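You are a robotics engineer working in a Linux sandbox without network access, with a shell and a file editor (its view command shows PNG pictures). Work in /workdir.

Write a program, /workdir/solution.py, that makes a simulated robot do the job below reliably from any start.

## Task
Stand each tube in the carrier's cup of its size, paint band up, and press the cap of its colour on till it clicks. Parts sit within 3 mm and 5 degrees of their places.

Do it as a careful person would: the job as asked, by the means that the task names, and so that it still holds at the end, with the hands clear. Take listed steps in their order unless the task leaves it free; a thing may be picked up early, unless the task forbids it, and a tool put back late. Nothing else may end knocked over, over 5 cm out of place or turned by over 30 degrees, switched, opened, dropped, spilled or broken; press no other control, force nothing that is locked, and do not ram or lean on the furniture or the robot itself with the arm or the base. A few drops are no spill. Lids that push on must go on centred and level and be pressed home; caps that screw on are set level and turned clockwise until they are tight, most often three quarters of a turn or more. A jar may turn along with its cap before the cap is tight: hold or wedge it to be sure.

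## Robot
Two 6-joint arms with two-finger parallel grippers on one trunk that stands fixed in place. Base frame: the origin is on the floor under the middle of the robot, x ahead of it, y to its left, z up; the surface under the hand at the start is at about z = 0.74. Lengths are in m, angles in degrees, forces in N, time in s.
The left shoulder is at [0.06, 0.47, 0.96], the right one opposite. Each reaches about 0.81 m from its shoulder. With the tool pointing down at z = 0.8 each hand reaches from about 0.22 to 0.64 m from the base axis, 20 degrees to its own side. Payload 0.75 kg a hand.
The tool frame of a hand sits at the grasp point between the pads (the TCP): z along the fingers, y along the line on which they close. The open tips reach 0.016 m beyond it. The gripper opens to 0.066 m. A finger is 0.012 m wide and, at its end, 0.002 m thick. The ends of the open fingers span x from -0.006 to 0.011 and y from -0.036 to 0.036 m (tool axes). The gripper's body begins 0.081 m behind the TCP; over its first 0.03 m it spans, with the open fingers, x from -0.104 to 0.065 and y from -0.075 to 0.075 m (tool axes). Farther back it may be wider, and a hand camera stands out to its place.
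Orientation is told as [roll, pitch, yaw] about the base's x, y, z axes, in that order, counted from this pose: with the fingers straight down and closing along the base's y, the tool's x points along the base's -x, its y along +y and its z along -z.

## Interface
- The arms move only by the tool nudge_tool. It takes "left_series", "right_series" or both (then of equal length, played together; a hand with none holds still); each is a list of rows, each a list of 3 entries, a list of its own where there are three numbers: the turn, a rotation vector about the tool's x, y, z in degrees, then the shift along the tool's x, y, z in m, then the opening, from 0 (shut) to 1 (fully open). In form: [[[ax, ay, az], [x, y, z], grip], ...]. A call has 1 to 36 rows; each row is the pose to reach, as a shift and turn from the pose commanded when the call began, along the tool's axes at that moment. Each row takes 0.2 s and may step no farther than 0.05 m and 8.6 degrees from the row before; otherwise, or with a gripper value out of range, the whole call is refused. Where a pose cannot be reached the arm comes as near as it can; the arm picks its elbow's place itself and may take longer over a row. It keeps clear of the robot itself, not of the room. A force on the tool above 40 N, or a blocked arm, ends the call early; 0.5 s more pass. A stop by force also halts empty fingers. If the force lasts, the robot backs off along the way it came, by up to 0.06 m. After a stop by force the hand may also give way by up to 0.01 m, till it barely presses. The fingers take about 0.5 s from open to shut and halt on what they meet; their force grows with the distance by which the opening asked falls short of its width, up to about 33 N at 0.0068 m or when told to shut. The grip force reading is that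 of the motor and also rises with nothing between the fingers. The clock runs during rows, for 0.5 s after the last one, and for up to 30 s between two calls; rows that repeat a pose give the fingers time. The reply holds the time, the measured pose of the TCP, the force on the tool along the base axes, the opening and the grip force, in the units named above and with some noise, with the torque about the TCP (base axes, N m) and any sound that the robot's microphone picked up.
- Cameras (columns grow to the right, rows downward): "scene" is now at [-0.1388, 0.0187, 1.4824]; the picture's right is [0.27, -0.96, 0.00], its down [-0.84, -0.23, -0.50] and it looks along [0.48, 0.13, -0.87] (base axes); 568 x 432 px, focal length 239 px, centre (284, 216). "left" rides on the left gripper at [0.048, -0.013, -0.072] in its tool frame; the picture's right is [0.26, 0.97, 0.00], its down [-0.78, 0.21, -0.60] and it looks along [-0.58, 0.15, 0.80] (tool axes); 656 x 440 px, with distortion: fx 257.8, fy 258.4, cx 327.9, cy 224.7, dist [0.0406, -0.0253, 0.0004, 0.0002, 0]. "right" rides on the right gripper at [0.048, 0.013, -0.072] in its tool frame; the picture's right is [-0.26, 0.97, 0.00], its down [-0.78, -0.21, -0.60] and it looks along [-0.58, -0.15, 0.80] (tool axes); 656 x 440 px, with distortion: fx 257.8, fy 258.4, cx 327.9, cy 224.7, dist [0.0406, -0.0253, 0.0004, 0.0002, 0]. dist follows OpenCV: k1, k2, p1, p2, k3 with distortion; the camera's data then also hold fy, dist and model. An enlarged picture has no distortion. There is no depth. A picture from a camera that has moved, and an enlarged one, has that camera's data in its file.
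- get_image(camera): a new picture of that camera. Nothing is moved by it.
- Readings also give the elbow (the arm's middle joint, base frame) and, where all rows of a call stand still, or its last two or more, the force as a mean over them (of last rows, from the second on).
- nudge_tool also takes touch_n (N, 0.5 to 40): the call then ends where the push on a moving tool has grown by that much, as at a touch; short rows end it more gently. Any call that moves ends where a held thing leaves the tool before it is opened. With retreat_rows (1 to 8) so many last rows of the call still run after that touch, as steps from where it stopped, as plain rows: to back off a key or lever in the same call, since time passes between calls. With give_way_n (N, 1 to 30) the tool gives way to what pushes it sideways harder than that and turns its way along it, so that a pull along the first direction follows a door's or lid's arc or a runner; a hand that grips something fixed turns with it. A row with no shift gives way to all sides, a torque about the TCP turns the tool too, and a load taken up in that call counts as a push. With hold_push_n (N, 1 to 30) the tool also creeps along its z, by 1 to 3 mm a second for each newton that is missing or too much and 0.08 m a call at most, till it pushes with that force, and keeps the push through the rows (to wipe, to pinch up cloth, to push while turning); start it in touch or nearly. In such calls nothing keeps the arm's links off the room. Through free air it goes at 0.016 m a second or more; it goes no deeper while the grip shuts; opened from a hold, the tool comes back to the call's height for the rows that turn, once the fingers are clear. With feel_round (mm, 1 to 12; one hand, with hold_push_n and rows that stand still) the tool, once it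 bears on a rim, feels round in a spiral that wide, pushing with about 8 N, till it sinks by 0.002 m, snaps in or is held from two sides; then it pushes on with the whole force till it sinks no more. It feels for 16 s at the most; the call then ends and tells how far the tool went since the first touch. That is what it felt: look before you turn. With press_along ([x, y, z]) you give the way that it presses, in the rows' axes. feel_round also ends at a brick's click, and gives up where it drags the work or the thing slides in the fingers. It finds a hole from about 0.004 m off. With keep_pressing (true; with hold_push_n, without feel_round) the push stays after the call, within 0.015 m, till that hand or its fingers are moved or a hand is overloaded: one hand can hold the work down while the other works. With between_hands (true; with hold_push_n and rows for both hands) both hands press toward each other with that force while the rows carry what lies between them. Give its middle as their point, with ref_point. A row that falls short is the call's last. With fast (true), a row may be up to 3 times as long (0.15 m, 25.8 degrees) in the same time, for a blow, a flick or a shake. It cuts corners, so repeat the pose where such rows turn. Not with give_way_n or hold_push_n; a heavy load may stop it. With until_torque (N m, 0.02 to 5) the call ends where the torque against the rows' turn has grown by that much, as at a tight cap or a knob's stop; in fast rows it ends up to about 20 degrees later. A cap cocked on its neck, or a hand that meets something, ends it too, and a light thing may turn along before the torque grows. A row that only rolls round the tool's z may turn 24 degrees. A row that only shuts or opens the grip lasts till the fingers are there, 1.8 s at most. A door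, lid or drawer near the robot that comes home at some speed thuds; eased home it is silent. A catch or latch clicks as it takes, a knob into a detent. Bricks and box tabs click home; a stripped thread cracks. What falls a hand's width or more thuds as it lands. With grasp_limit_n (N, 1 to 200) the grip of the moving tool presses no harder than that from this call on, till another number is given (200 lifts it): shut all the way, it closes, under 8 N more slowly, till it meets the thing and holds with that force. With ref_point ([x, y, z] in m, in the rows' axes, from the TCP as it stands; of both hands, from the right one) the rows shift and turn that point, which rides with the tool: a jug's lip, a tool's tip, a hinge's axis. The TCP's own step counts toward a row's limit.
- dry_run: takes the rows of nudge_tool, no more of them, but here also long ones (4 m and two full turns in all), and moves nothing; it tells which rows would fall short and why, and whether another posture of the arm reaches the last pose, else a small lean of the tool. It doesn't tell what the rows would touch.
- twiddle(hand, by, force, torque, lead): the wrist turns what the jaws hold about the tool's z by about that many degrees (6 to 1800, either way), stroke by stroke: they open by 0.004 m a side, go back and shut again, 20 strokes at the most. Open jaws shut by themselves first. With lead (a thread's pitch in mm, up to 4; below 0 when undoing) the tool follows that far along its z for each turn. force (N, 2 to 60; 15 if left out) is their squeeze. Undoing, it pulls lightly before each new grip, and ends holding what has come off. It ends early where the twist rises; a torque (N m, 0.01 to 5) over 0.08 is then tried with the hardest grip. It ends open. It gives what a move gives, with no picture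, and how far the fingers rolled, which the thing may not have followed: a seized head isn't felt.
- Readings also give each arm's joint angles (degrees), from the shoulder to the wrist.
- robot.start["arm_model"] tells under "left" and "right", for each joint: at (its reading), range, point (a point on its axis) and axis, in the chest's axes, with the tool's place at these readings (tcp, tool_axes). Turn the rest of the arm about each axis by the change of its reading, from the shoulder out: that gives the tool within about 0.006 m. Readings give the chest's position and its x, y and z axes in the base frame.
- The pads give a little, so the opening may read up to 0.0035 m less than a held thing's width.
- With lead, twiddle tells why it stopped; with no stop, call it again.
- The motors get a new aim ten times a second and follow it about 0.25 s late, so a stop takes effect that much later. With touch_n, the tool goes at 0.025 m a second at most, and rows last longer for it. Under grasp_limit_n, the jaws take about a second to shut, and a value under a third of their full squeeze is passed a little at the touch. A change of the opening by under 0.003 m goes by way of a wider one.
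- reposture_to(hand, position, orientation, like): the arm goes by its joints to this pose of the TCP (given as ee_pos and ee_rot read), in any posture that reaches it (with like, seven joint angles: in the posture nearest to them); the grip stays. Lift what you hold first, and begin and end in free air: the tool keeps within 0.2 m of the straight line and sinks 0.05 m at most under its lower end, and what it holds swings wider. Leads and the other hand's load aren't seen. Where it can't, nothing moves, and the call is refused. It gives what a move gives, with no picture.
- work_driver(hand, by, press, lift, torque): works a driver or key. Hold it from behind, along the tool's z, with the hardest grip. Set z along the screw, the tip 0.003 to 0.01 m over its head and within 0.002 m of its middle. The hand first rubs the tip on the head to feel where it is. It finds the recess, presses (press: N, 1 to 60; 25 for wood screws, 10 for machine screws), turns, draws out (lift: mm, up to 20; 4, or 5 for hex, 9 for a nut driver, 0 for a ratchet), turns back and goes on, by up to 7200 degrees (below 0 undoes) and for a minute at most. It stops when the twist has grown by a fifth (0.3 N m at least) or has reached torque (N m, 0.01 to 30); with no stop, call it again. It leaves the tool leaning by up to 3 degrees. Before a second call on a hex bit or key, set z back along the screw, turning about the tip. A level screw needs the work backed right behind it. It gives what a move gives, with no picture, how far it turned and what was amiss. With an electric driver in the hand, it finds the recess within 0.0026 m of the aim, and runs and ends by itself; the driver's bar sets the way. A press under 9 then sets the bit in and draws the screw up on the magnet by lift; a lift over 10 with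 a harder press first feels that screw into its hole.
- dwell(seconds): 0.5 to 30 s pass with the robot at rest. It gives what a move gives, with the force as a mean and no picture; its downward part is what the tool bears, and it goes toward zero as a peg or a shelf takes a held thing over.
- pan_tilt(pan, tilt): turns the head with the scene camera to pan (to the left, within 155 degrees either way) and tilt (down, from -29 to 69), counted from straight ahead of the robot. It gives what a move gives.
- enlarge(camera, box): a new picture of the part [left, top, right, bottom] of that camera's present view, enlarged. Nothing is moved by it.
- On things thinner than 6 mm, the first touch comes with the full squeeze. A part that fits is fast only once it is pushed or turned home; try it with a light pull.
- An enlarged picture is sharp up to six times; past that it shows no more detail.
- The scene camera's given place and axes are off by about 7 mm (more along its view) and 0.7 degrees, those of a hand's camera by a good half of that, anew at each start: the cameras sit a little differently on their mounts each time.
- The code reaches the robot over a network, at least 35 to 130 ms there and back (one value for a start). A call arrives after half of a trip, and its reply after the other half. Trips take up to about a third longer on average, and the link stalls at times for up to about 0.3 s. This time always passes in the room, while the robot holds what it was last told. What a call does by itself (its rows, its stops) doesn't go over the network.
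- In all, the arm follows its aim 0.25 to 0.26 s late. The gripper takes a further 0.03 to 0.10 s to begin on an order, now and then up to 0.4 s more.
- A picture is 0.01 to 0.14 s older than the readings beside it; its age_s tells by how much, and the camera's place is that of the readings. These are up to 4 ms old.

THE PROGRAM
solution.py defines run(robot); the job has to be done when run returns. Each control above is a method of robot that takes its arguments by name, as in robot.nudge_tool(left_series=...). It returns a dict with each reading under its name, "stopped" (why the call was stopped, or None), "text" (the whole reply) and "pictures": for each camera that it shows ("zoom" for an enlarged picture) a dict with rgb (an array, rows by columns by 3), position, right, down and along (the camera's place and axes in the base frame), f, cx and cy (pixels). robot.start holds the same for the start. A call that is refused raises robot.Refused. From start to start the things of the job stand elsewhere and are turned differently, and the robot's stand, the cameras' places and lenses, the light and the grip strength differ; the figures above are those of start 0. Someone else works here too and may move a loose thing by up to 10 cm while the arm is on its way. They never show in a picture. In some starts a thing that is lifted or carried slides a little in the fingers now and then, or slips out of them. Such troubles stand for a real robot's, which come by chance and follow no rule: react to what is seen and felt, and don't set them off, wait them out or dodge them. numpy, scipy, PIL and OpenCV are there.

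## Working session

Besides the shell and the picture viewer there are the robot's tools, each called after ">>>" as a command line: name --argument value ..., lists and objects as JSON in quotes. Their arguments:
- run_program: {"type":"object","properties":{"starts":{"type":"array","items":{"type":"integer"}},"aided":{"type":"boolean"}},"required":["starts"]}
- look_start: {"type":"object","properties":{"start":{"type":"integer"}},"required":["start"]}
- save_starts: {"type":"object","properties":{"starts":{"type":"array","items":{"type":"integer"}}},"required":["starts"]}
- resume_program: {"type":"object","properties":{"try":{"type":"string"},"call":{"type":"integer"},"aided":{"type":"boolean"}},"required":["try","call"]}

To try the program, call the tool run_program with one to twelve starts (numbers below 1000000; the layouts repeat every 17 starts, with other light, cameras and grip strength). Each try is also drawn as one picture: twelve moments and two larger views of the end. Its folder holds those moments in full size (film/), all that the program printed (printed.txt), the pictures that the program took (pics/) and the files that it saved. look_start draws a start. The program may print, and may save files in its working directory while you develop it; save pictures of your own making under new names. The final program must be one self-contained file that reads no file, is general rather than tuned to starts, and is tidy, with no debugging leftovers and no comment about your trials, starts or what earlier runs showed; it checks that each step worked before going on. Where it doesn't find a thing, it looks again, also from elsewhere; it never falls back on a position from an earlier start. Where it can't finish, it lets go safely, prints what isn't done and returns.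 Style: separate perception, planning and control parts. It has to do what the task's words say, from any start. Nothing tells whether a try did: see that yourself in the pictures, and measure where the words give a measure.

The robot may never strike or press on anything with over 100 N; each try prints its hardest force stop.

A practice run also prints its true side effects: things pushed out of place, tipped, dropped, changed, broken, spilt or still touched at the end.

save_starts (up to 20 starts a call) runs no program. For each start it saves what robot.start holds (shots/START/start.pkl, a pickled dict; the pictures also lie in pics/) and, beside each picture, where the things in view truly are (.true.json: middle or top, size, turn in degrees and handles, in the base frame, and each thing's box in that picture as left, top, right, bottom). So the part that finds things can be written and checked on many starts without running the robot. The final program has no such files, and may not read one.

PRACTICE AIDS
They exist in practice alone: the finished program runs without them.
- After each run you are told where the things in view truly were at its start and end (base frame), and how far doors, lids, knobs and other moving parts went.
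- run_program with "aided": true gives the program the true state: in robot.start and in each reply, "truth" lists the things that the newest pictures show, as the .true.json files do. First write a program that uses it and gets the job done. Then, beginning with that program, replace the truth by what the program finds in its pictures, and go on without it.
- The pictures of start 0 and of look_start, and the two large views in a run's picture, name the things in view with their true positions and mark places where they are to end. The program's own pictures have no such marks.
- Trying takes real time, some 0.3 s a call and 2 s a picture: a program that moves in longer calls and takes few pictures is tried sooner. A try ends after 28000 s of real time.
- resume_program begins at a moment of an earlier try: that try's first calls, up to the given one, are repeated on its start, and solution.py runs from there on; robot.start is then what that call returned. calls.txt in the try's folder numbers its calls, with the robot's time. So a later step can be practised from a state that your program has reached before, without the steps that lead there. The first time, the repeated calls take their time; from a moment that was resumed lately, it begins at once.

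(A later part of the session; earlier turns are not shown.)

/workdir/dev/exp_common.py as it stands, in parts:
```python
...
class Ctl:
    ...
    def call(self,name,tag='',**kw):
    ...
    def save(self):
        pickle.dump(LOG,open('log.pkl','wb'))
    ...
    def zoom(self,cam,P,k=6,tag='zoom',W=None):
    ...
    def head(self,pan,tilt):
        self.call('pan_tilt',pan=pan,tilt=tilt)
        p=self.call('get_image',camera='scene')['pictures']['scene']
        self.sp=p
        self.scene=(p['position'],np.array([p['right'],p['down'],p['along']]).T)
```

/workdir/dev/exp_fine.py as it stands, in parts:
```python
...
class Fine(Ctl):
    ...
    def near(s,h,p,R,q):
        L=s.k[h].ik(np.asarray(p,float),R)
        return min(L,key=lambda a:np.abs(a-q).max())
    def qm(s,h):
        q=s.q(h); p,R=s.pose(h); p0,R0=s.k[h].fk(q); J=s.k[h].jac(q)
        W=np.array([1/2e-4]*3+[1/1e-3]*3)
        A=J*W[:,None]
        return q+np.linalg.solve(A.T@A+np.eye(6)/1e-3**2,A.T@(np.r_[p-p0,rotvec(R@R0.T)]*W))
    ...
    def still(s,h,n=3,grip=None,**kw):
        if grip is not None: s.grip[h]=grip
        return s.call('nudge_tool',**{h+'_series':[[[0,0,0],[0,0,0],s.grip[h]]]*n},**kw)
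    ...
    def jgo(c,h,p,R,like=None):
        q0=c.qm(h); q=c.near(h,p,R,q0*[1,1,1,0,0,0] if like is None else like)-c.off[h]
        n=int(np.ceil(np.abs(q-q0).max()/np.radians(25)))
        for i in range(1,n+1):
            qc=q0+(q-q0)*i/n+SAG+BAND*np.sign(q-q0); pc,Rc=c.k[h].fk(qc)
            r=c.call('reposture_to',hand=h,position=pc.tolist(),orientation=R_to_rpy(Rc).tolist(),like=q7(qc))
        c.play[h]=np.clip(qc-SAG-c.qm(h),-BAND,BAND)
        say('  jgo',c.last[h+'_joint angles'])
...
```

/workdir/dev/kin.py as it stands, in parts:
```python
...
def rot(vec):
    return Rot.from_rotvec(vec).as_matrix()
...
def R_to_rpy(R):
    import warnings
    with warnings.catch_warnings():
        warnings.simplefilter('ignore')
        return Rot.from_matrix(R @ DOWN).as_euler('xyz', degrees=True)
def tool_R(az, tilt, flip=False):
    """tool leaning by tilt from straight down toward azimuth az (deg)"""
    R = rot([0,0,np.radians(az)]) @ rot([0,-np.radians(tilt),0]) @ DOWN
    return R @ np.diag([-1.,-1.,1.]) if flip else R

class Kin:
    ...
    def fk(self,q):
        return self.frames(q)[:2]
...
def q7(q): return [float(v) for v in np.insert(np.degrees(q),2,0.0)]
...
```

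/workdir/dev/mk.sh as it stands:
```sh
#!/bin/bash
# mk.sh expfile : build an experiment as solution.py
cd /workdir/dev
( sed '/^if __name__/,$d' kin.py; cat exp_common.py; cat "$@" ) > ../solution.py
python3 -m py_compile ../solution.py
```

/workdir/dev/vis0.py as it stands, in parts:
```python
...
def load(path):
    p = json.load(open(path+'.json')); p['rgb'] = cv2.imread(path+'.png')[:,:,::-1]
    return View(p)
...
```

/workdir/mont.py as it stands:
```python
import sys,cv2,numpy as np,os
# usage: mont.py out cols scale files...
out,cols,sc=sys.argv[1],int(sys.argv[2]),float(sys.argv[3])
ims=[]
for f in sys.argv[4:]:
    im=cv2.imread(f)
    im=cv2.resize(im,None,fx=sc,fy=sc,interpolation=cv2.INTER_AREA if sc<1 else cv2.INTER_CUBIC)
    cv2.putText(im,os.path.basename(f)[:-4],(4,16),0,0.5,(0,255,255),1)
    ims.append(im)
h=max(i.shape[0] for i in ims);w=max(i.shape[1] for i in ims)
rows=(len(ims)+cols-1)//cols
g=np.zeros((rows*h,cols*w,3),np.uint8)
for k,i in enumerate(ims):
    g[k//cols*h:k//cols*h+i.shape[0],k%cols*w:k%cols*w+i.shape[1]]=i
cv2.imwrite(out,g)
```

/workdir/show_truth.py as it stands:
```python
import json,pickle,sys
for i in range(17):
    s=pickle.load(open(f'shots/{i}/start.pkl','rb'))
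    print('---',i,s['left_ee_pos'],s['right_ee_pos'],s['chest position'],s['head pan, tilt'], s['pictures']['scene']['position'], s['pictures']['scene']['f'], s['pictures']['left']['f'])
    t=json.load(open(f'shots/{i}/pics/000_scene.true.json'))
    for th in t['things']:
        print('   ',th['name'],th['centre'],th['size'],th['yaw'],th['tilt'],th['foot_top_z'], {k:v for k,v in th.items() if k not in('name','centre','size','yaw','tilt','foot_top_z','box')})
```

```bash
cd /workdir; for r in 005_start0 006_start0 008_start0 009_start0 010_start0 011_start0; do echo $r; ls runs/$r/pics | grep png | tr '\n' ' '; echo; done; python3 - <<'E'
import pickle,json
s=pickle.load(open('shots/0/start.pkl','rb'))
for k,v in s.items():
    if k=='pictures':
        for c,p in v.items(): print(c,{a:(b if a!='rgb' else b.shape) for a,b in p.items()})
    else: print(k,repr(v)[:1500])
E
python3 show_truth.py | tail -n +81 | grep -v "bench\|carton"
```

```text
005_start0
000_left.png 000_right.png 000_scene.png 002_scene.png 006_left.png 015_left.png 019_left.png 021_left.png 022_scene.png 029_zoom.png 030_zoom.png 033_zoom.png 039_zoom.png 040_zoom.png 042_zoom.png 048_zoom.png 049_zoom.png 052_zoom.png 058_zoom.png 059_zoom.png 061_zoom.png 067_zoom.png 068_zoom.png 071_zoom.png 074_zoom.png 075_zoom.png 078_zoom.png 081_zoom.png 082_zoom.png 085_zoom.png 086_left.png 098_right.png 104_right.png 108_right.png 111_left.png 112_zoom.png 116_scene.png 
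006_start0
000_left.png 000_right.png 000_scene.png 002_scene.png 031_scene.png 037_scene.png 039_scene.png 051_right.png 053_right.png 057_right.png 065_left.png 066_zoom.png 
008_start0
044_scene.png 053_right.png 056_right.png 059_right.png 086_right.png 087_zoom.png 090_zoom.png 091_zoom.png 094_zoom.png 099_zoom.png 100_zoom.png 103_zoom.png 108_zoom.png 109_zoom.png 112_zoom.png 114_zoom.png 116_zoom.png 119_zoom.png 121_zoom.png 123_zoom.png 126_zoom.png 128_zoom.png 130_zoom.png 
009_start0
000_left.png 000_right.png 000_scene.png 
010_start0
000_left.png 000_right.png 000_scene.png 
011_start0
000_left.png 000_right.png 000_scene.png 002_scene.png 030_scene.png 032_scene.png 035_scene.png 044_scene.png 046_scene.png 049_scene.png 058_scene.png 060_scene.png 063_scene.png 072_scene.png 074_scene.png 077_scene.png 085_scene.png 087_scene.png 090_scene.png 094_scene.png 116_scene.png 118_scene.png 121_scene.png 125_scene.png 127_scene.png 130_scene.png 138_scene.png 140_scene.png 143_scene.png 147_scene.png 149_scene.png 152_scene.png 160_scene.png 162_scene.png 165_scene.png 169_scene.png 
stopped None
text 'time: 0.0\nleft_ee_pos: [0.3636, 0.2068, 1.0282]\nleft_ee_rot: [0.9, 0.9, -0.1]\nleft_contact_force: [0.0, 0.4, 0.5]\nleft_moment: [0.01, -0.04, -0.05]\nleft_gripper_width: 0.0659\nleft_grip_force: 0.1\nleft_joint angles: [40.9, 9.3, 0.0, 84.3, 0.0, 87.8, 40.8]\nleft_elbow: [0.141, 0.4001, 1.2461]\nright_ee_pos: [0.2796, -0.0716, 1.0808]\nright_ee_rot: [-1.1, 0.6, 0.3]\nright_contact_force: [0.3, -0.2, 0.0]\nright_moment: [-0.01, -0.03, -0.01]\nright_gripper_width: 0.0659\nright_grip_force: 0.1\nright_joint angles: [61.2, 21.6, 0.0, 56.2, 0.0, 103.5, 60.8]\nright_elbow: [0.1401, -0.3249, 1.2172]\nchest position: [0.0, -0.0001, 0.9598]\nchest axes: [[1.0, 0.0004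, 0.0], [-0.0004, 1.0, 0.0], [0.0, 0.0, 1.0]]\nhead pan, tilt: [15.4, 60.1]'
time 0.0
left_ee_pos [0.3636, 0.2068, 1.0282]
left_ee_rot [0.9, 0.9, -0.1]
left_contact_force [0.0, 0.4, 0.5]
left_moment [0.01, -0.04, -0.05]
left_gripper_width 0.0659
left_grip_force 0.1
left_joint angles [40.9, 9.3, 0.0, 84.3, 0.0, 87.8, 40.8]
left_elbow [0.141, 0.4001, 1.2461]
right_ee_pos [0.2796, -0.0716, 1.0808]
right_ee_rot [-1.1, 0.6, 0.3]
right_contact_force [0.3, -0.2, 0.0]
right_moment [-0.01, -0.03, -0.01]
right_gripper_width 0.0659
right_grip_force 0.1
right_joint angles [61.2, 21.6, 0.0, 56.2, 0.0, 103.5, 60.8]
right_elbow [0.1401, -0.3249, 1.2172]
chest position [0.0, -0.0001, 0.9598]
chest axes [[1.0, 0.0004, 0.0], [-0.0004, 1.0, 0.0], [0.0, 0.0, 1.0]]
head pan, tilt [15.4, 60.1]
scene {'position': array([-0.1388,  0.0187,  1.4824]), 'right': array([ 0.2657, -0.9641,  0.    ]), 'down': array([-0.8353, -0.2302, -0.4992]), 'along': array([ 0.4813,  0.1327, -0.8665]), 'f': 239.1, 'cx': 284.0, 'cy': 216.0, 'age_s': 0.053, 'rgb': (432, 568, 3)}
right {'position': array([ 0.2325, -0.0577,  1.1532]), 'right': array([ 0.2517,  0.9676, -0.02  ]), 'down': array([ 0.7825, -0.1913,  0.5925]), 'along': array([ 0.5695, -0.1647, -0.8053]), 'f': 257.8, 'cx': 327.9, 'cy': 224.7, 'fy': 258.4, 'dist': array([ 0.0406, -0.0253,  0.0004,  0.0002,  0.    ]), 'model': 'radial', 'age_s': 0.025, 'rgb': (440, 656, 3)}
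left {'position': array([0.3164, 0.1929, 1.1014]), 'right': array([-0.2533,  0.9672,  0.0195]), 'down': array([0.7863, 0.1942, 0.5866]), 'along': array([ 0.5636,  0.1639, -0.8097]), 'f': 257.8, 'cx': 327.9, 'cy': 224.7, 'fy': 258.4, 'dist': array([ 0.0406, -0.0253,  0.0004,  0.0002,  0.    ]), 'model': 'radial', 'age_s': 0.051, 'rgb': (440, 656, 3)}
arm_model {'left': {'at': [40.94, 9.27, 0.0, 84.27, 0.0, 87.77, 40.79], 'range': [[-175.0, 175.0], [-104.0, 70.0], [0.0, 0.0], [2.0, 178.0], [-175.0, 175.0], [-105.0, 126.0], [-175.0, 175.0]], 'point': [[0.06, 0.47, -0.048], [0.06, 0.47, 0.0], [0.06, 0.47, 0.0], [0.1409, 0.3998, 0.2865], [0.2917, 0.269, 0.2741], [0.3671, 0.2036, 0.268], [0.3653, 0.2052, 0.1632]], 'axis': [[0.0, 0.0, -1.0], [0.6553, 0.7554, 0.0], [0.0, 0.0, 0.0], [0.6553, 0.7554, 0.0], [-0.7539, 0.6541, 0.0618], [0.6553, 0.7554, 0.0], [0.0173, -0.015, 0.9997]], 'slides': [False, False, False, False, False, False, False], 'tcp': [0.3637, 0.2066, 0.0683], 'tool_axes': [[-0.9999, 0.0018, 0.0165], [0.0021, 0.9999, 0.0149], [-0.0165, 0.015, -0.9998]]}, 'right': {'at': [61.15, 21.6, 0.0, 56.16, 0.0, 103.47, 60.82], 'range': [[-175.0, 175.0], [-104.0, 70.0], [0.0, 0.0], [2.0, 178.0], [-175.0, 175.0], [-105.0, 126.0], [-175.0, 175.0]], 'point': [[0.06, -0.47, -0.0481], [0.06, -0.47, 0.0], [0.06, -0.47, 0.0], [0.14, -0.3248, 0.257], [0.2343, -0.1536, 0.2994], [0.2815, -0.068, 0.3207], [0.2804, -0.07, 0.2159]], 'axis': [[0.0, 0.0, 1.0], [-0.8759, 0.4825, 0.0], [0.0, 0.0, 0.0], [-0.8759, 0.4825, 0.0], [0.4715, 0.856, 0.2121], [-0.8759, 0.4825, 0.0001], [-0.0104, -0.0187, -0.9998]], 'slides': [False, False, False, False, False, False, False], 'tcp': [0.2795, -0.0717, 0.121], 'tool_axes': [[-0.9999, -0.0048, 0.0097], [-0.005, 0.9998, -0.0186], [-0.0096, -0.0187, -0.9998]]}}
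    end cap [0.571, -0.219, 0.75] [0.041, 0.041, 0.021] -45.0 0 [0.74, 0.761] {}
--- 8 [0.37, 0.1946, 1.0323] [0.2786, -0.0739, 1.0383] [0.0002, -0.0001, 0.9601] [8.8, 58.7] [-0.1355  0.011   1.484 ] 218.9 257.8
    tube carrier [0.566, 0.005, 0.763] [0.29, 0.084, 0.046] 157.0 0 [0.74, 0.786] {}
    yellow banded tube [0.39, 0.342, 0.766] [0.02, 0.02, 0.13] -90.0 90 [0.756, 0.776] {}
    red banded tube [0.39, 0.214, 0.77] [0.025, 0.025, 0.13] -90.0 90 [0.757, 0.782] {}
    blue banded tube [0.39, 0.406, 0.773] [0.03, 0.03, 0.13] -90.0 90 [0.758, 0.788] {}
    green banded tube [0.39, 0.278, 0.777] [0.035, 0.035, 0.13] -90.0 90 [0.759, 0.794] {}
    end cap [0.494, -0.139, 0.75] [0.026, 0.026, 0.021] -143.0 0 [0.74, 0.761] {}
    end cap [0.271, -0.12, 0.75] [0.031, 0.031, 0.021] -142.0 0 [0.74, 0.761] {}
    end cap [0.371, -0.087, 0.75] [0.036, 0.036, 0.021] 62.0 0 [0.74, 0.761] {}
    end cap [0.313, 0.025, 0.75] [0.041, 0.041, 0.021] 60.0 0 [0.74, 0.761] {}
--- 9 [0.3927, 0.2427, 1.0395] [0.2699, -0.1044, 1.0741] [0.0002, -0.0, 0.9601] [6.1, 61.7] [-0.1389  0.0072  1.4804] 232.8 257.8
    tube carrier [0.51, -0.03, 0.763] [0.29, 0.084, 0.046] -111.0 0 [0.74, 0.786] {}
    yellow banded tube [0.39, 0.342, 0.766] [0.02, 0.02, 0.13] -90.0 90 [0.756, 0.776] {}
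    red banded tube [0.39, 0.214, 0.77] [0.025, 0.025, 0.13] -90.0 90 [0.757, 0.782] {}
    blue banded tube [0.39, 0.406, 0.773] [0.03, 0.03, 0.13] -90.0 90 [0.758, 0.788] {}
    green banded tube [0.39, 0.278, 0.777] [0.035, 0.035, 0.13] -90.0 90 [0.759, 0.794] {}
    end cap [0.646, -0.181, 0.75] [0.026, 0.026, 0.021] 48.0 0 [0.74, 0.761] {}
    end cap [0.314, -0.206, 0.75] [0.031, 0.031, 0.021] -135.0 0 [0.74, 0.761] {}
    end cap [0.45, -0.289, 0.75] [0.036, 0.036, 0.021] -3.0 0 [0.74, 0.761] {}
    end cap [0.309, -0.029, 0.75] [0.041, 0.041, 0.021] -15.0 0 [0.74, 0.761] {}
--- 10 [0.3014, 0.1868, 1.0818] [0.2756, -0.0872, 1.0643] [0.0002, 0.0002, 0.9598] [15.5, 49.5] [-0.1273  0.0222  1.4965] 263.7 257.8
    tube carrier [0.593, 0.089, 0.763] [0.29, 0.084, 0.046] -123.0 0 [0.74, 0.786] {}
    yellow banded tube [0.39, 0.392, 0.766] [0.02, 0.02, 0.13] -90.0 90 [0.756, 0.776] {}
    red banded tube [0.39, 0.264, 0.77] [0.025, 0.025, 0.13] -90.0 90 [0.757, 0.782] {}
    blue banded tube [0.39, 0.456, 0.773] [0.03, 0.03, 0.13] -90.0 90 [0.758, 0.788] {}
    green banded tube [0.39, 0.328, 0.777] [0.035, 0.035, 0.13] -90.0 90 [0.759, 0.794] {}
    end cap [0.537, -0.099, 0.75] [0.026, 0.026, 0.021] 8.0 0 [0.74, 0.761] {}
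    end cap [0.594, -0.122, 0.75] [0.031, 0.031, 0.021] 144.0 0 [0.74, 0.761] {}
    end cap [0.302, -0.261, 0.75] [0.036, 0.036, 0.021] -74.0 0 [0.74, 0.761] {}
    end cap [0.424, -0.139, 0.75] [0.041, 0.041, 0.021] -101.0 0 [0.74, 0.761] {}
--- 11 [0.3273, 0.133, 0.986] [0.3202, -0.1499, 1.0364] [-0.0002, 0.0001, 0.9601] [-6.1, 52.7] [-0.1281 -0.0085  1.4921] 216.3 257.8
    tube carrier [0.643, -0.16, 0.763] [0.29, 0.084, 0.046] -179.0 0 [0.74, 0.786] {}
    yellow banded tube [0.44, 0.392, 0.766] [0.02, 0.02, 0.13] -90.0 90 [0.756, 0.776] {}
    red banded tube [0.44, 0.264, 0.77] [0.025, 0.025, 0.13] -90.0 90 [0.757, 0.782] {}
    blue banded tube [0.44, 0.456, 0.773] [0.03, 0.03, 0.13] -90.0 90 [0.758, 0.788] {}
    green banded tube [0.44, 0.328, 0.777] [0.035, 0.035, 0.13] -90.0 90 [0.759, 0.794] {}
    end cap [0.484, -0.032, 0.75] [0.026, 0.026, 0.021] -176.0 0 [0.74, 0.761] {}
    end cap [0.479, -0.32, 0.75] [0.031, 0.031, 0.021] -9.0 0 [0.74, 0.761] {}
    end cap [0.321, -0.076, 0.75] [0.036, 0.036, 0.021] -63.0 0 [0.74, 0.761] {}
    end cap [0.301, -0.254, 0.75] [0.041, 0.041, 0.021] 77.0 0 [0.74, 0.761] {}
--- 12 [0.3301, 0.1274, 1.0172] [0.3208, -0.1478, 1.0324] [-0.0, -0.0, 0.96] [4.3, 45.9] [-0.121   0.0065  1.5019] 248.1 257.8
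    tube carrier [0.432, 0.05, 0.763] [0.29, 0.084, 0.046] 92.0 0 [0.74, 0.786] {}
    yellow banded tube [0.34, 0.392, 0.766] [0.02, 0.02, 0.13] -90.0 90 [0.756, 0.776] {}
    red banded tube [0.34, 0.264, 0.77] [0.025, 0.025, 0.13] -90.0 90 [0.757, 0.782] {}
    blue banded tube [0.34, 0.456, 0.773] [0.03, 0.03, 0.13] -90.0 90 [0.758, 0.788] {}
    green banded tube [0.34, 0.328, 0.777] [0.035, 0.035, 0.13] -90.0 90 [0.759, 0.794] {}
    end cap [0.281, 0.072, 0.75] [0.026, 0.026, 0.021] -172.0 0 [0.74, 0.761] {}
    end cap [0.283, -0.292, 0.75] [0.031, 0.031, 0.021] -112.0 0 [0.74, 0.761] {}
    end cap [0.275, -0.197, 0.75] [0.036, 0.036, 0.021] 80.0 0 [0.74, 0.761] {}
    end cap [0.347, -0.355, 0.75] [0.041, 0.041, 0.021] 116.0 0 [0.74, 0.761] {}
--- 13 [0.3285, 0.1317, 1.0399] [0.3322, -0.1199, 1.043] [0.0001, -0.0001, 0.9602] [0.9, 41.7] [-1.1710e-01  1.4000e-03  1.5083e+00] 288.9 257.8
    tube carrier [0.515, 0.009, 0.763] [0.29, 0.084, 0.046] -9.0 0 [0.74, 0.786] {}
    yellow banded tube [0.49, 0.392, 0.766] [0.02, 0.02, 0.13] -90.0 90 [0.756, 0.776] {}
    red banded tube [0.49, 0.264, 0.77] [0.025, 0.025, 0.13] -90.0 90 [0.757, 0.782] {}
    blue banded tube [0.49, 0.456, 0.773] [0.03, 0.03, 0.13] -90.0 90 [0.758, 0.788] {}
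    green banded tube [0.49, 0.328, 0.777] [0.035, 0.035, 0.13] -90.0 90 [0.759, 0.794] {}
    end cap [0.619, -0.122, 0.75] [0.026, 0.026, 0.021] 39.0 0 [0.74, 0.761] {}
    end cap [0.518, -0.171, 0.75] [0.031, 0.031, 0.021] -17.0 0 [0.74, 0.761] {}
    end cap [0.391, -0.127, 0.75] [0.036, 0.036, 0.021] 174.0 0 [0.74, 0.761] {}
    end cap [0.558, -0.261, 0.75] [0.041, 0.041, 0.021] -15.0 0 [0.74, 0.761] {}
--- 14 [0.2794, 0.0759, 1.0475] [0.3674, -0.1974, 1.0109] [-0.0001, 0.0, 0.96] [4.3, 51.5] [-0.1266  0.0061  1.4937] 240.6 257.8
    tube carrier [0.492, -0.067, 0.763] [0.29, 0.084, 0.046] 136.0 0 [0.74, 0.786] {}
    yellow banded tube [0.39, 0.242, 0.766] [0.02, 0.02, 0.13] -90.0 90 [0.756, 0.776] {}
    red banded tube [0.39, 0.114, 0.77] [0.025, 0.025, 0.13] -90.0 90 [0.757, 0.782] {}
    blue banded tube [0.39, 0.306, 0.773] [0.03, 0.03, 0.13] -90.0 90 [0.758, 0.788] {}
    green banded tube [0.39, 0.178, 0.777] [0.035, 0.035, 0.13] -90.0 90 [0.759, 0.794] {}
    end cap [0.309, -0.191, 0.75] [0.026, 0.026, 0.021] 12.0 0 [0.74, 0.761] {}
    end cap [0.305, -0.1, 0.75] [0.031, 0.031, 0.021] 112.0 0 [0.74, 0.761] {}
    end cap [0.416, -0.297, 0.75] [0.036, 0.036, 0.021] 176.0 0 [0.74, 0.761] {}
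    end cap [0.494, -0.255, 0.75] [0.041, 0.041, 0.021] -7.0 0 [0.74, 0.761] {}
--- 15 [0.3308, 0.1244, 0.9974] [0.3719, -0.1888, 0.996] [-0.0002, 0.0, 0.96] [3.3, 45.5] [-0.1205  0.0049  1.5024] 261.5 257.8
    tube carrier [0.571, 0.064, 0.763] [0.29, 0.084, 0.046] -124.0 0 [0.74, 0.786] {}
    yellow banded tube [0.49, 0.392, 0.766] [0.02, 0.02, 0.13] -90.0 90 [0.756, 0.776] {}
    red banded tube [0.49, 0.264, 0.77] [0.025, 0.025, 0.13] -90.0 90 [0.757, 0.782] {}
    blue banded tube [0.49, 0.456, 0.773] [0.03, 0.03, 0.13] -90.0 90 [0.758, 0.788] {}
    green banded tube [0.49, 0.328, 0.777] [0.035, 0.035, 0.13] -90.0 90 [0.759, 0.794] {}
    end cap [0.57, -0.153, 0.75] [0.026, 0.026, 0.021] -156.0 0 [0.74, 0.761] {}
    end cap [0.493, -0.247, 0.75] [0.031, 0.031, 0.021] -53.0 0 [0.74, 0.761] {}
    end cap [0.39, -0.043, 0.75] [0.036, 0.036, 0.021] 8.0 0 [0.74, 0.761] {}
    end cap [0.49, -0.416, 0.75] [0.041, 0.041, 0.021] -137.0 0 [0.74, 0.761] {}
--- 16 [0.325, 0.1402, 1.0307] [0.3707, -0.1928, 1.0195] [-0.0001, -0.0001, 0.9601] [1.5, 54.6] [-0.1299  0.002   1.4894] 294.8 257.8
    tube carrier [0.601, -0.111, 0.763] [0.29, 0.084, 0.046] 142.0 0 [0.74, 0.786] {}
    yellow banded tube [0.44, 0.242, 0.766] [0.02, 0.02, 0.13] -90.0 90 [0.756, 0.776] {}
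    red banded tube [0.44, 0.114, 0.77] [0.025, 0.025, 0.13] -90.0 90 [0.757, 0.782] {}
    blue banded tube [0.44, 0.306, 0.773] [0.03, 0.03, 0.13] -90.0 90 [0.758, 0.788] {}
    green banded tube [0.44, 0.178, 0.777] [0.035, 0.035, 0.13] -90.0 90 [0.759, 0.794] {}
    end cap [0.415, -0.404, 0.75] [0.026, 0.026, 0.021] -38.0 0 [0.74, 0.761] {}
    end cap [0.457, -0.327, 0.75] [0.031, 0.031, 0.021] -70.0 0 [0.74, 0.761] {}
    end cap [0.414, -0.178, 0.75] [0.036, 0.036, 0.021] -160.0 0 [0.74, 0.761] {}
    end cap [0.373, 0.006, 0.75] [0.041, 0.041, 0.021] 9.0 0 [0.74, 0.761] {}
```

```bash
cd /workdir; P=runs/005_start0/pics; python3 mont.py v/m.png 3 0.8 $P/006_left.png $P/015_left.png $P/019_left.png $P/021_left.png $P/022_scene.png $P/029_zoom.png $P/030_zoom.png $P/086_left.png $P/098_right.png $P/104_right.png $P/108_right.png $P/111_left.png; P=runs/008_start0/pics; python3 mont.py v/m2.png 3 0.8 $P/044_scene.png $P/053_right.png $P/056_right.png $P/059_right.png $P/086_right.png $P/087_zoom.png $P/091_zoom.png $P/109_zoom.png $P/130_zoom.png
```

```text
(no output)
```

View /workdir/v/m.png

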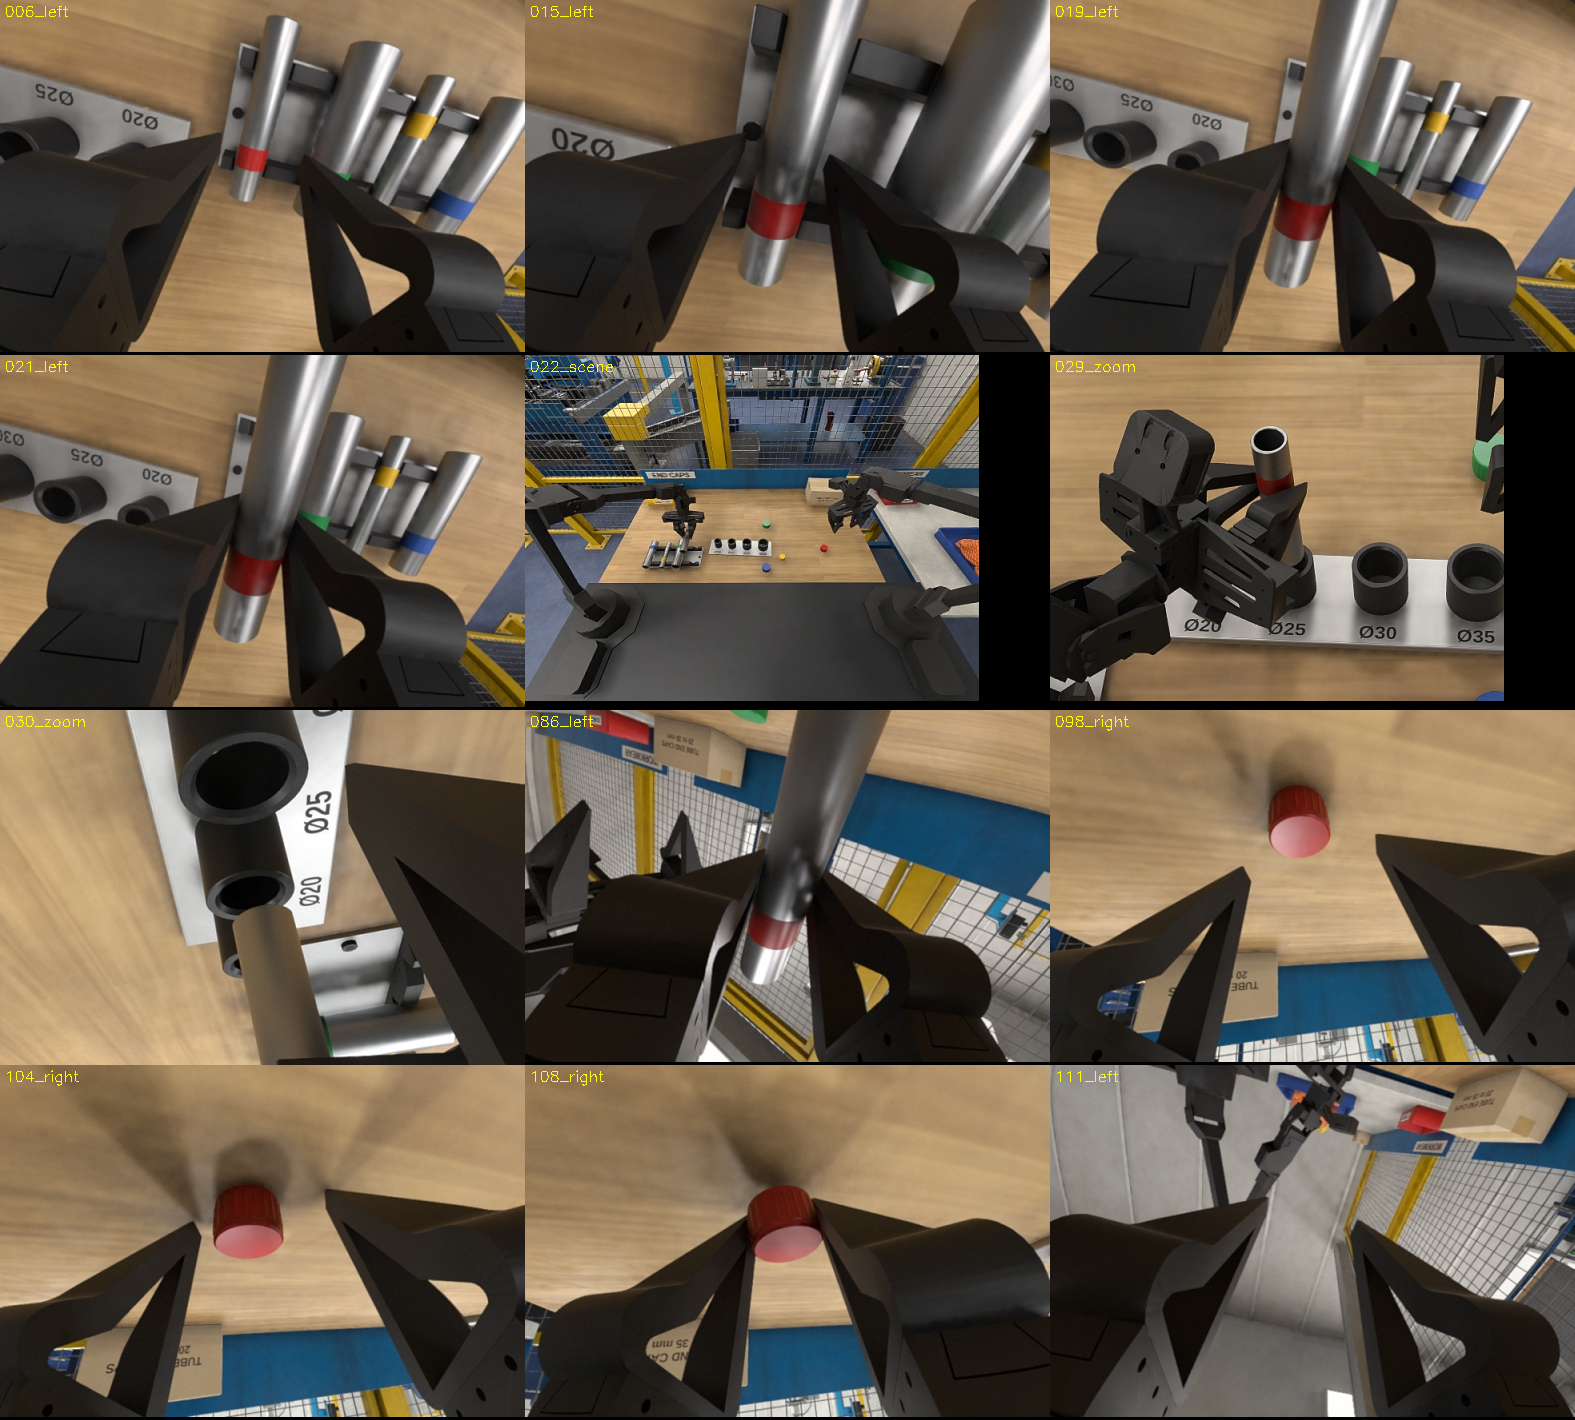

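View /workdir/v/m2.png

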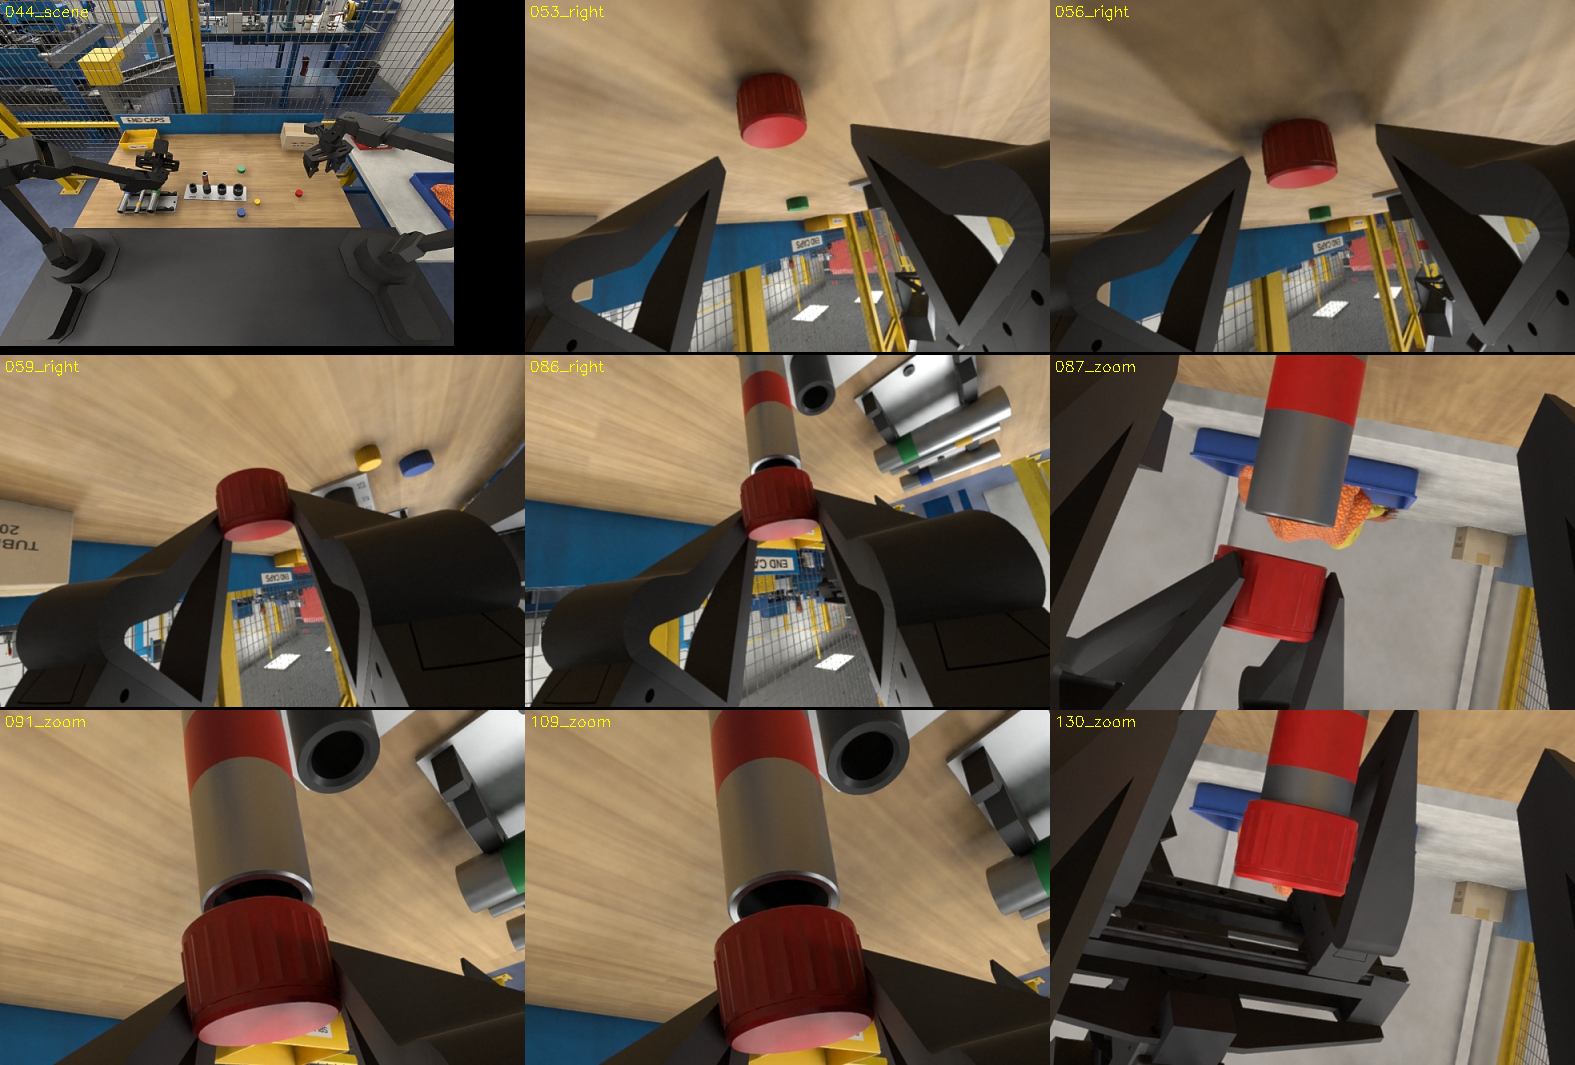

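```bash
cd /workdir; cat dev/e7.py dev/an7.py; head -30 runs/010_start0/calls.txt; sed -n 1,40p runs/008_start0/out.txt | cut -c1-400
```

```text
def run(robot):
    c=Fine(robot); rng=np.random.default_rng(1)
    out=[]
    c.jgo('left',[0.3,0.35,1.0],tool_R(-20,0))
    for h,p,R in (('right',[0.399,0.1,0.91],tool_R(58,40)),('right',[0.45,-0.1,0.88],tool_R(45,0)),('right',[0.68,-0.15,0.88],tool_R(28,55)),('right',[0.45,-0.1,0.88],tool_R(45,75))):
        k=c.k[h]
        c.jgo(h,p,R)
        q0=c.near(h,p,R,c.qm(h)); qc=q0.copy()
        c.call('reposture_to',hand=h,position=list(p),orientation=R_to_rpy(R).tolist(),like=q7(qc))
        for i in range(30):
            qn=q0+np.radians(rng.uniform(-1,1,6)*[0.7,1.3,1.0,0.8,0.8,0.8])
            p1,R1=k.fk(qn)
            qb=c.qm(h)
            c.call('reposture_to',hand=h,position=p1.tolist(),orientation=R_to_rpy(R1).tolist(),like=q7(qn))
            qc=qn; qa=c.qm(h)
            out.append((0,qc,qb,qa,qa,c.last[h+'_contact_force'],c.last[h+'_moment']))
    pickle.dump(out,open('steps.pkl','wb'))
import pickle,glob,numpy as np
from kin import *
np.set_printoptions(precision=2,suppress=True,linewidth=200)
for f in sorted(glob.glob('../runs/*/steps.pkl'))[-1:]:
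  o=pickle.load(open(f,'rb')); print(f); N=len(o)//4
  for b in range(4):
    L=o[b*N:b*N+N]
    qc,qb,qa,qd=[np.degrees([e[i] for e in L]) for i in(1,2,3,4)]
    txt=''
    for j in range(6):
        best=None
        for s in np.arange(-2.5,1,0.02):
            for d in np.arange(0,1.3,0.02):
                pr=np.clip(qb[:,j],qc[:,j]-s-d,qc[:,j]-s+d); e=pr-qd[:,j]
                v=np.mean(e**2)
                if best is None or v<best[0]: best=(v,s,d,e,pr)
        v,s,d,e,pr=best
        txt+=' | sag %.2f band %.2f rms %.2f'%(s,d,np.sqrt(v))
    print(qc.mean(0).round(0),txt)
1 1.2 s reposture_to
2 2.3 s reposture_to
3 3.6 s reposture_to
4 4.9 s reposture_to
5 6.2 s reposture_to
6 7.1 s reposture_to
7 7.9 s reposture_to
8 8.8 s reposture_to
9 9.7 s reposture_to
10 10.5 s reposture_to
11 11.4 s reposture_to
12 12.3 s reposture_to
13 13.1 s reposture_to
14 14.0 s reposture_to
15 14.9 s reposture_to
16 15.8 s reposture_to
17 16.6 s reposture_to
18 17.5 s reposture_to
19 18.4 s reposture_to
20 19.2 s reposture_to
21 20.1 s reposture_to
22 21.0 s reposture_to
23 21.9 s reposture_to
24 22.7 s reposture_to
25 23.6 s reposture_to
26 24.4 s reposture_to
27 25.3 s reposture_to
28 26.2 s reposture_to
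29 27.1 s reposture_to
30 27.9 s reposture_to
  jgo [5.6, 12.8, 0.0, 137.9, -99.2, -34.0, 48.4]
  settle [np.float64(1.3), np.float64(0.7)] [ 0.1  0.1 -0.4]
  settle [np.float64(3.8)] [ 1.  -0.3  0.6]
11 at cap [ 0.3835 -0.3274  0.7607] F [-13.6, -11.2, 24.8] w 0.0659 0.2 []
13 gripped [ 0.3838 -0.3253  0.7617] F [0.0, 0.3, 1.1] w 0.0464 0.1 ['stops so far: 1, the hardest at 40 N', 'stopped in row 1 (right hand): the force on the tool passed its limit at 40 N (the readings are from after the stop); the commanded pose is now the measured one']
       end cap [0.38, -0.327, 0.75] 134.0 0
15 lifted [ 0.3805 -0.3271  0.8627] F [-1.0, 0.2, -3.5] w 0.0289 32.8 ['stops so far: 1, the hardest at 40 N']
       end cap [0.379, -0.33, 0.851] 133.0 1
  jgo [6.0, -11.9, 0.0, 127.4, 45.3, 50.4, -84.8]
  jgo [60.2, 40.0, 0.0, 58.3, -1.1, 42.3, 1.8]
  jgo [13.0, 24.0, 0.0, 109.3, -121.2, -61.7, 52.7]
  settle [np.float64(2.6), np.float64(2.7), np.float64(2.9), np.float64(3.1)] [-0.  -0.  -0.1]
38 hover [0.3995 0.0999 0.91  ] F [2.9, 7.7, -0.2] w 0.0285 33.2 ['stops so far: 1, the hardest at 40 N']
       end cap [0.396, 0.096, 0.899] 125.0 2
       red banded tube [0.399, 0.101, 0.813] -123.0 0
d [-0.00350999 -0.00386671 -0.0110102 ]
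  settle [np.float64(2.3), np.float64(0.6)] [-0.1  0.3 -0. ]
41 hover [0.003, 0, 0] [0.405  0.1044 0.9051] F [-3.5, -6.3, -0.4] w 0.0285 32.6 ['stops so far: 1, the hardest at 40 N']
       end cap [0.401, 0.101, 0.894] 125.0 2
       red banded tube [0.399, 0.101, 0.813] -123.0 0
44 touch [0.4074 0.1081 0.8999] F [-0.2, 0.0, 2.3] w 0.0285 33.2 ['stops so far: 1, the hardest at 40 N', "stopped in row 10 (right hand): the force on the tool changed by as much as was asked; the commanded pose now lies on the row's line, as far along as the tool got"]
       end cap [0.403, 0.105, 0.889] 125.0 2
       red banded tube [0.399, 0.101, 0.813] -123.0 0
  settle [np.float64(6.1), np.float64(1.8), np.float64(2.1), np.float64(2.4)] [-0.1  0.4  0.2]
49 hover [0, 0.002, 0] [0.4002 0.1065 0.906 ] F [-0.4, -0.8, -2.8] w 0.0285 33.5 ['stops so far: 1, the hardest at 40 N']
       end cap [0.397, 0.103, 0.895] 125.0 3
       red banded tube [0.399, 0.1, 0.813] -123.0 0
52 touch [0.4036 0.1072 0.8989] F [-1.4, -3.4, 1.8] w 0.0285 32.8 ['stops so far: 1, the hardest at 40 N', "stopped in row 12 (right hand): the force on the tool changed by as much as was asked; the commanded pose now lies on the row's line, as far along as the tool got"]
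       end cap [0.4, 0.104, 0.888] 125.0 3
       red banded tube [0.399, 0.101, 0.813] -123.0 0
  settle [np.float64(7.6), np.float64(4.1), np.float64(1.1), np.float64(2.3)] [ 0.3 -0.3 -0.1]
57 hover [0, 0, 0] [0.4038 0.1048 0.9074] F [-2.5, -2.1, 1.3] w 0.0285 32.9 ['stops so far: 1, the hardest at 40 N']
       end cap [0.4, 0.101, 0.897] 125.0 3
       red banded tube [0.399, 0.1, 0.813] -123.0 0
60 touch [0.4028 0.1047 0.8829] F [0.7, 2.1, 3.1] w 0.0285 32.9 ['stops so far: 1, the hardest at 40 N']
       end cap [0.399, 0.101, 0.872] 126.0 3
       red banded tube [0.399, 0.101, 0.813] -123.0 0
62 push 8 [0.4039 0.1067 0.8827] F [0.0, -0.8, 8.3] w 0.0285 32.8 ['stops so far: 1, the hardest at 40 N']
       end cap [0.4, 0.103, 0.872] 126.0 3
       red banded tube [0.399, 0.101, 0.813] -122.0 1
```

```bash
cd /workdir/dev; cat > e9.py <<'E'
def run(robot):
    c=Fine(robot); out=[]
    c.head(0,45)
    c.jgo('left',[0.3,0.55,1.0],tool_R(20,0))
    h='right'; k=c.k[h]
    def cmd(q,tag):
        p1,R1=k.fk(q)
        c.call('reposture_to',hand=h,position=p1.tolist(),orientation=R_to_rpy(R1).tolist(),like=q7(q))
        out.append((tag,q.copy(),c.qm(h),c.last['time'],c.last[h+'_contact_force']))
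    for p,R in (([0.399,0.1,0.91],tool_R(58,40)),([0.45,-0.1,0.88],tool_R(45,75))):
        p=np.array(p); c.jgo(h,p+[0,0,0.03],R)
        Q=lambda dz:c.near(h,p+[0,0,dz],R,c.qm(h))
        for rep in range(3):
            cmd(Q(0.035)-[0.015,0,0,0.01,0,0.015],'back'); cmd(Q(0.0),'down')
        c.call('dwell',seconds=3); out.append(('dwell',Q(0),c.qm(h),c.last['time'],c.last[h+'_contact_force']))
        z=0
        for s in [0.001]*6+[0.003]*5+[0.008]*3:
            z-=s; cmd(Q(z),'step%g'%s)
        q=Q(z)
        for s in [0.1]*6+[-0.15]*8:
            q=q+np.radians([s,0,0,0,0,0]); cmd(q,'j1')
        for s in [0.1]*4+[-0.25]*10:
            q=q+np.radians([0,s,0,0,0,0]); cmd(q,'j2')
    pickle.dump(out,open('steps.pkl','wb'))
    c.jgo('right',[0.3,-0.55,1.0],tool_R(-20,0))
    h='left'
    for p,R,g in (([0.35,0.1,0.95],tool_R(-90,75),1),([0.35,0.1,0.95],tool_R(-90,75),0.4),([0.35,0.1,0.95],rot([0,0,0])@tool_R(-90,80)@rot([0,0,1.57]),1),([0.35,0.1,0.95],tool_R(-90,80)@rot([0,0,0.8]),1),([0.35,0.1,0.95],tool_R(-90,80)@rot([0,0,-0.8]),1),([0.35,0.1,0.95],tool_R(-90,80)@rot([0,0,-1.6]),0.4),([0.35,0.1,0.95],tool_R(-90,80)@rot([0,0,-2.4]),0.4)):
        c.jgo(h,p,R); c.still(h,3,grip=g)
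        c.zoom('scene',np.array(p)-0.1*R[:,2],3.5); c.call('get_image',camera=h)
    c.call('get_image',camera='scene')
    c.save()
E
./mk.sh exp_fine.py e9.py
```

```text
(no output)
```

>>> run_program --starts '[0]' --aided true

```text
start 0: the program ran to its end; ended at 155 s after 164 calls; force stops 0; side effects: none; picture: runs/012_start0/film.png
truly, at the start (base frame, m): tube carrier middle [0.391, 0.06, 0.763], turned -93.0 degrees; yellow banded tube middle [0.34, 0.392, 0.766], turned -90.0 degrees; red banded tube middle [0.34, 0.264, 0.77], turned -90.0 degrees; blue banded tube middle [0.34, 0.456, 0.773], turned -90.0 degrees; green banded tube middle [0.34, 0.328, 0.777], turned -90.0 degrees; end cap middle [0.335, -0.129, 0.75], turned 92.0 degrees; end cap middle [0.383, -0.328, 0.75], turned 136.0 degrees; end cap middle [0.283, -0.054, 0.75], turned -11.0 degrees; end cap middle [0.533, -0.067, 0.75], turned 142.0 degrees
truly, at the end (base frame, m): tube carrier middle [0.439, 0.011, 0.763], turned -91.0 degrees; yellow banded tube middle [0.34, 0.392, 0.766], turned -90.0 degrees; red banded tube middle [0.34, 0.264, 0.77], turned -90.0 degrees; blue banded tube middle [0.34, 0.456, 0.773], turned -90.0 degrees; green banded tube middle [0.34, 0.328, 0.777], turned -90.0 degrees; end cap middle [0.335, -0.129, 0.75], turned 92.0 degrees; end cap middle [0.383, -0.328, 0.75], turned 136.0 degrees; end cap middle [0.283, -0.054, 0.75], turned -11.0 degrees; end cap middle [0.533, -0.067, 0.75], turned 142.0 degrees
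```

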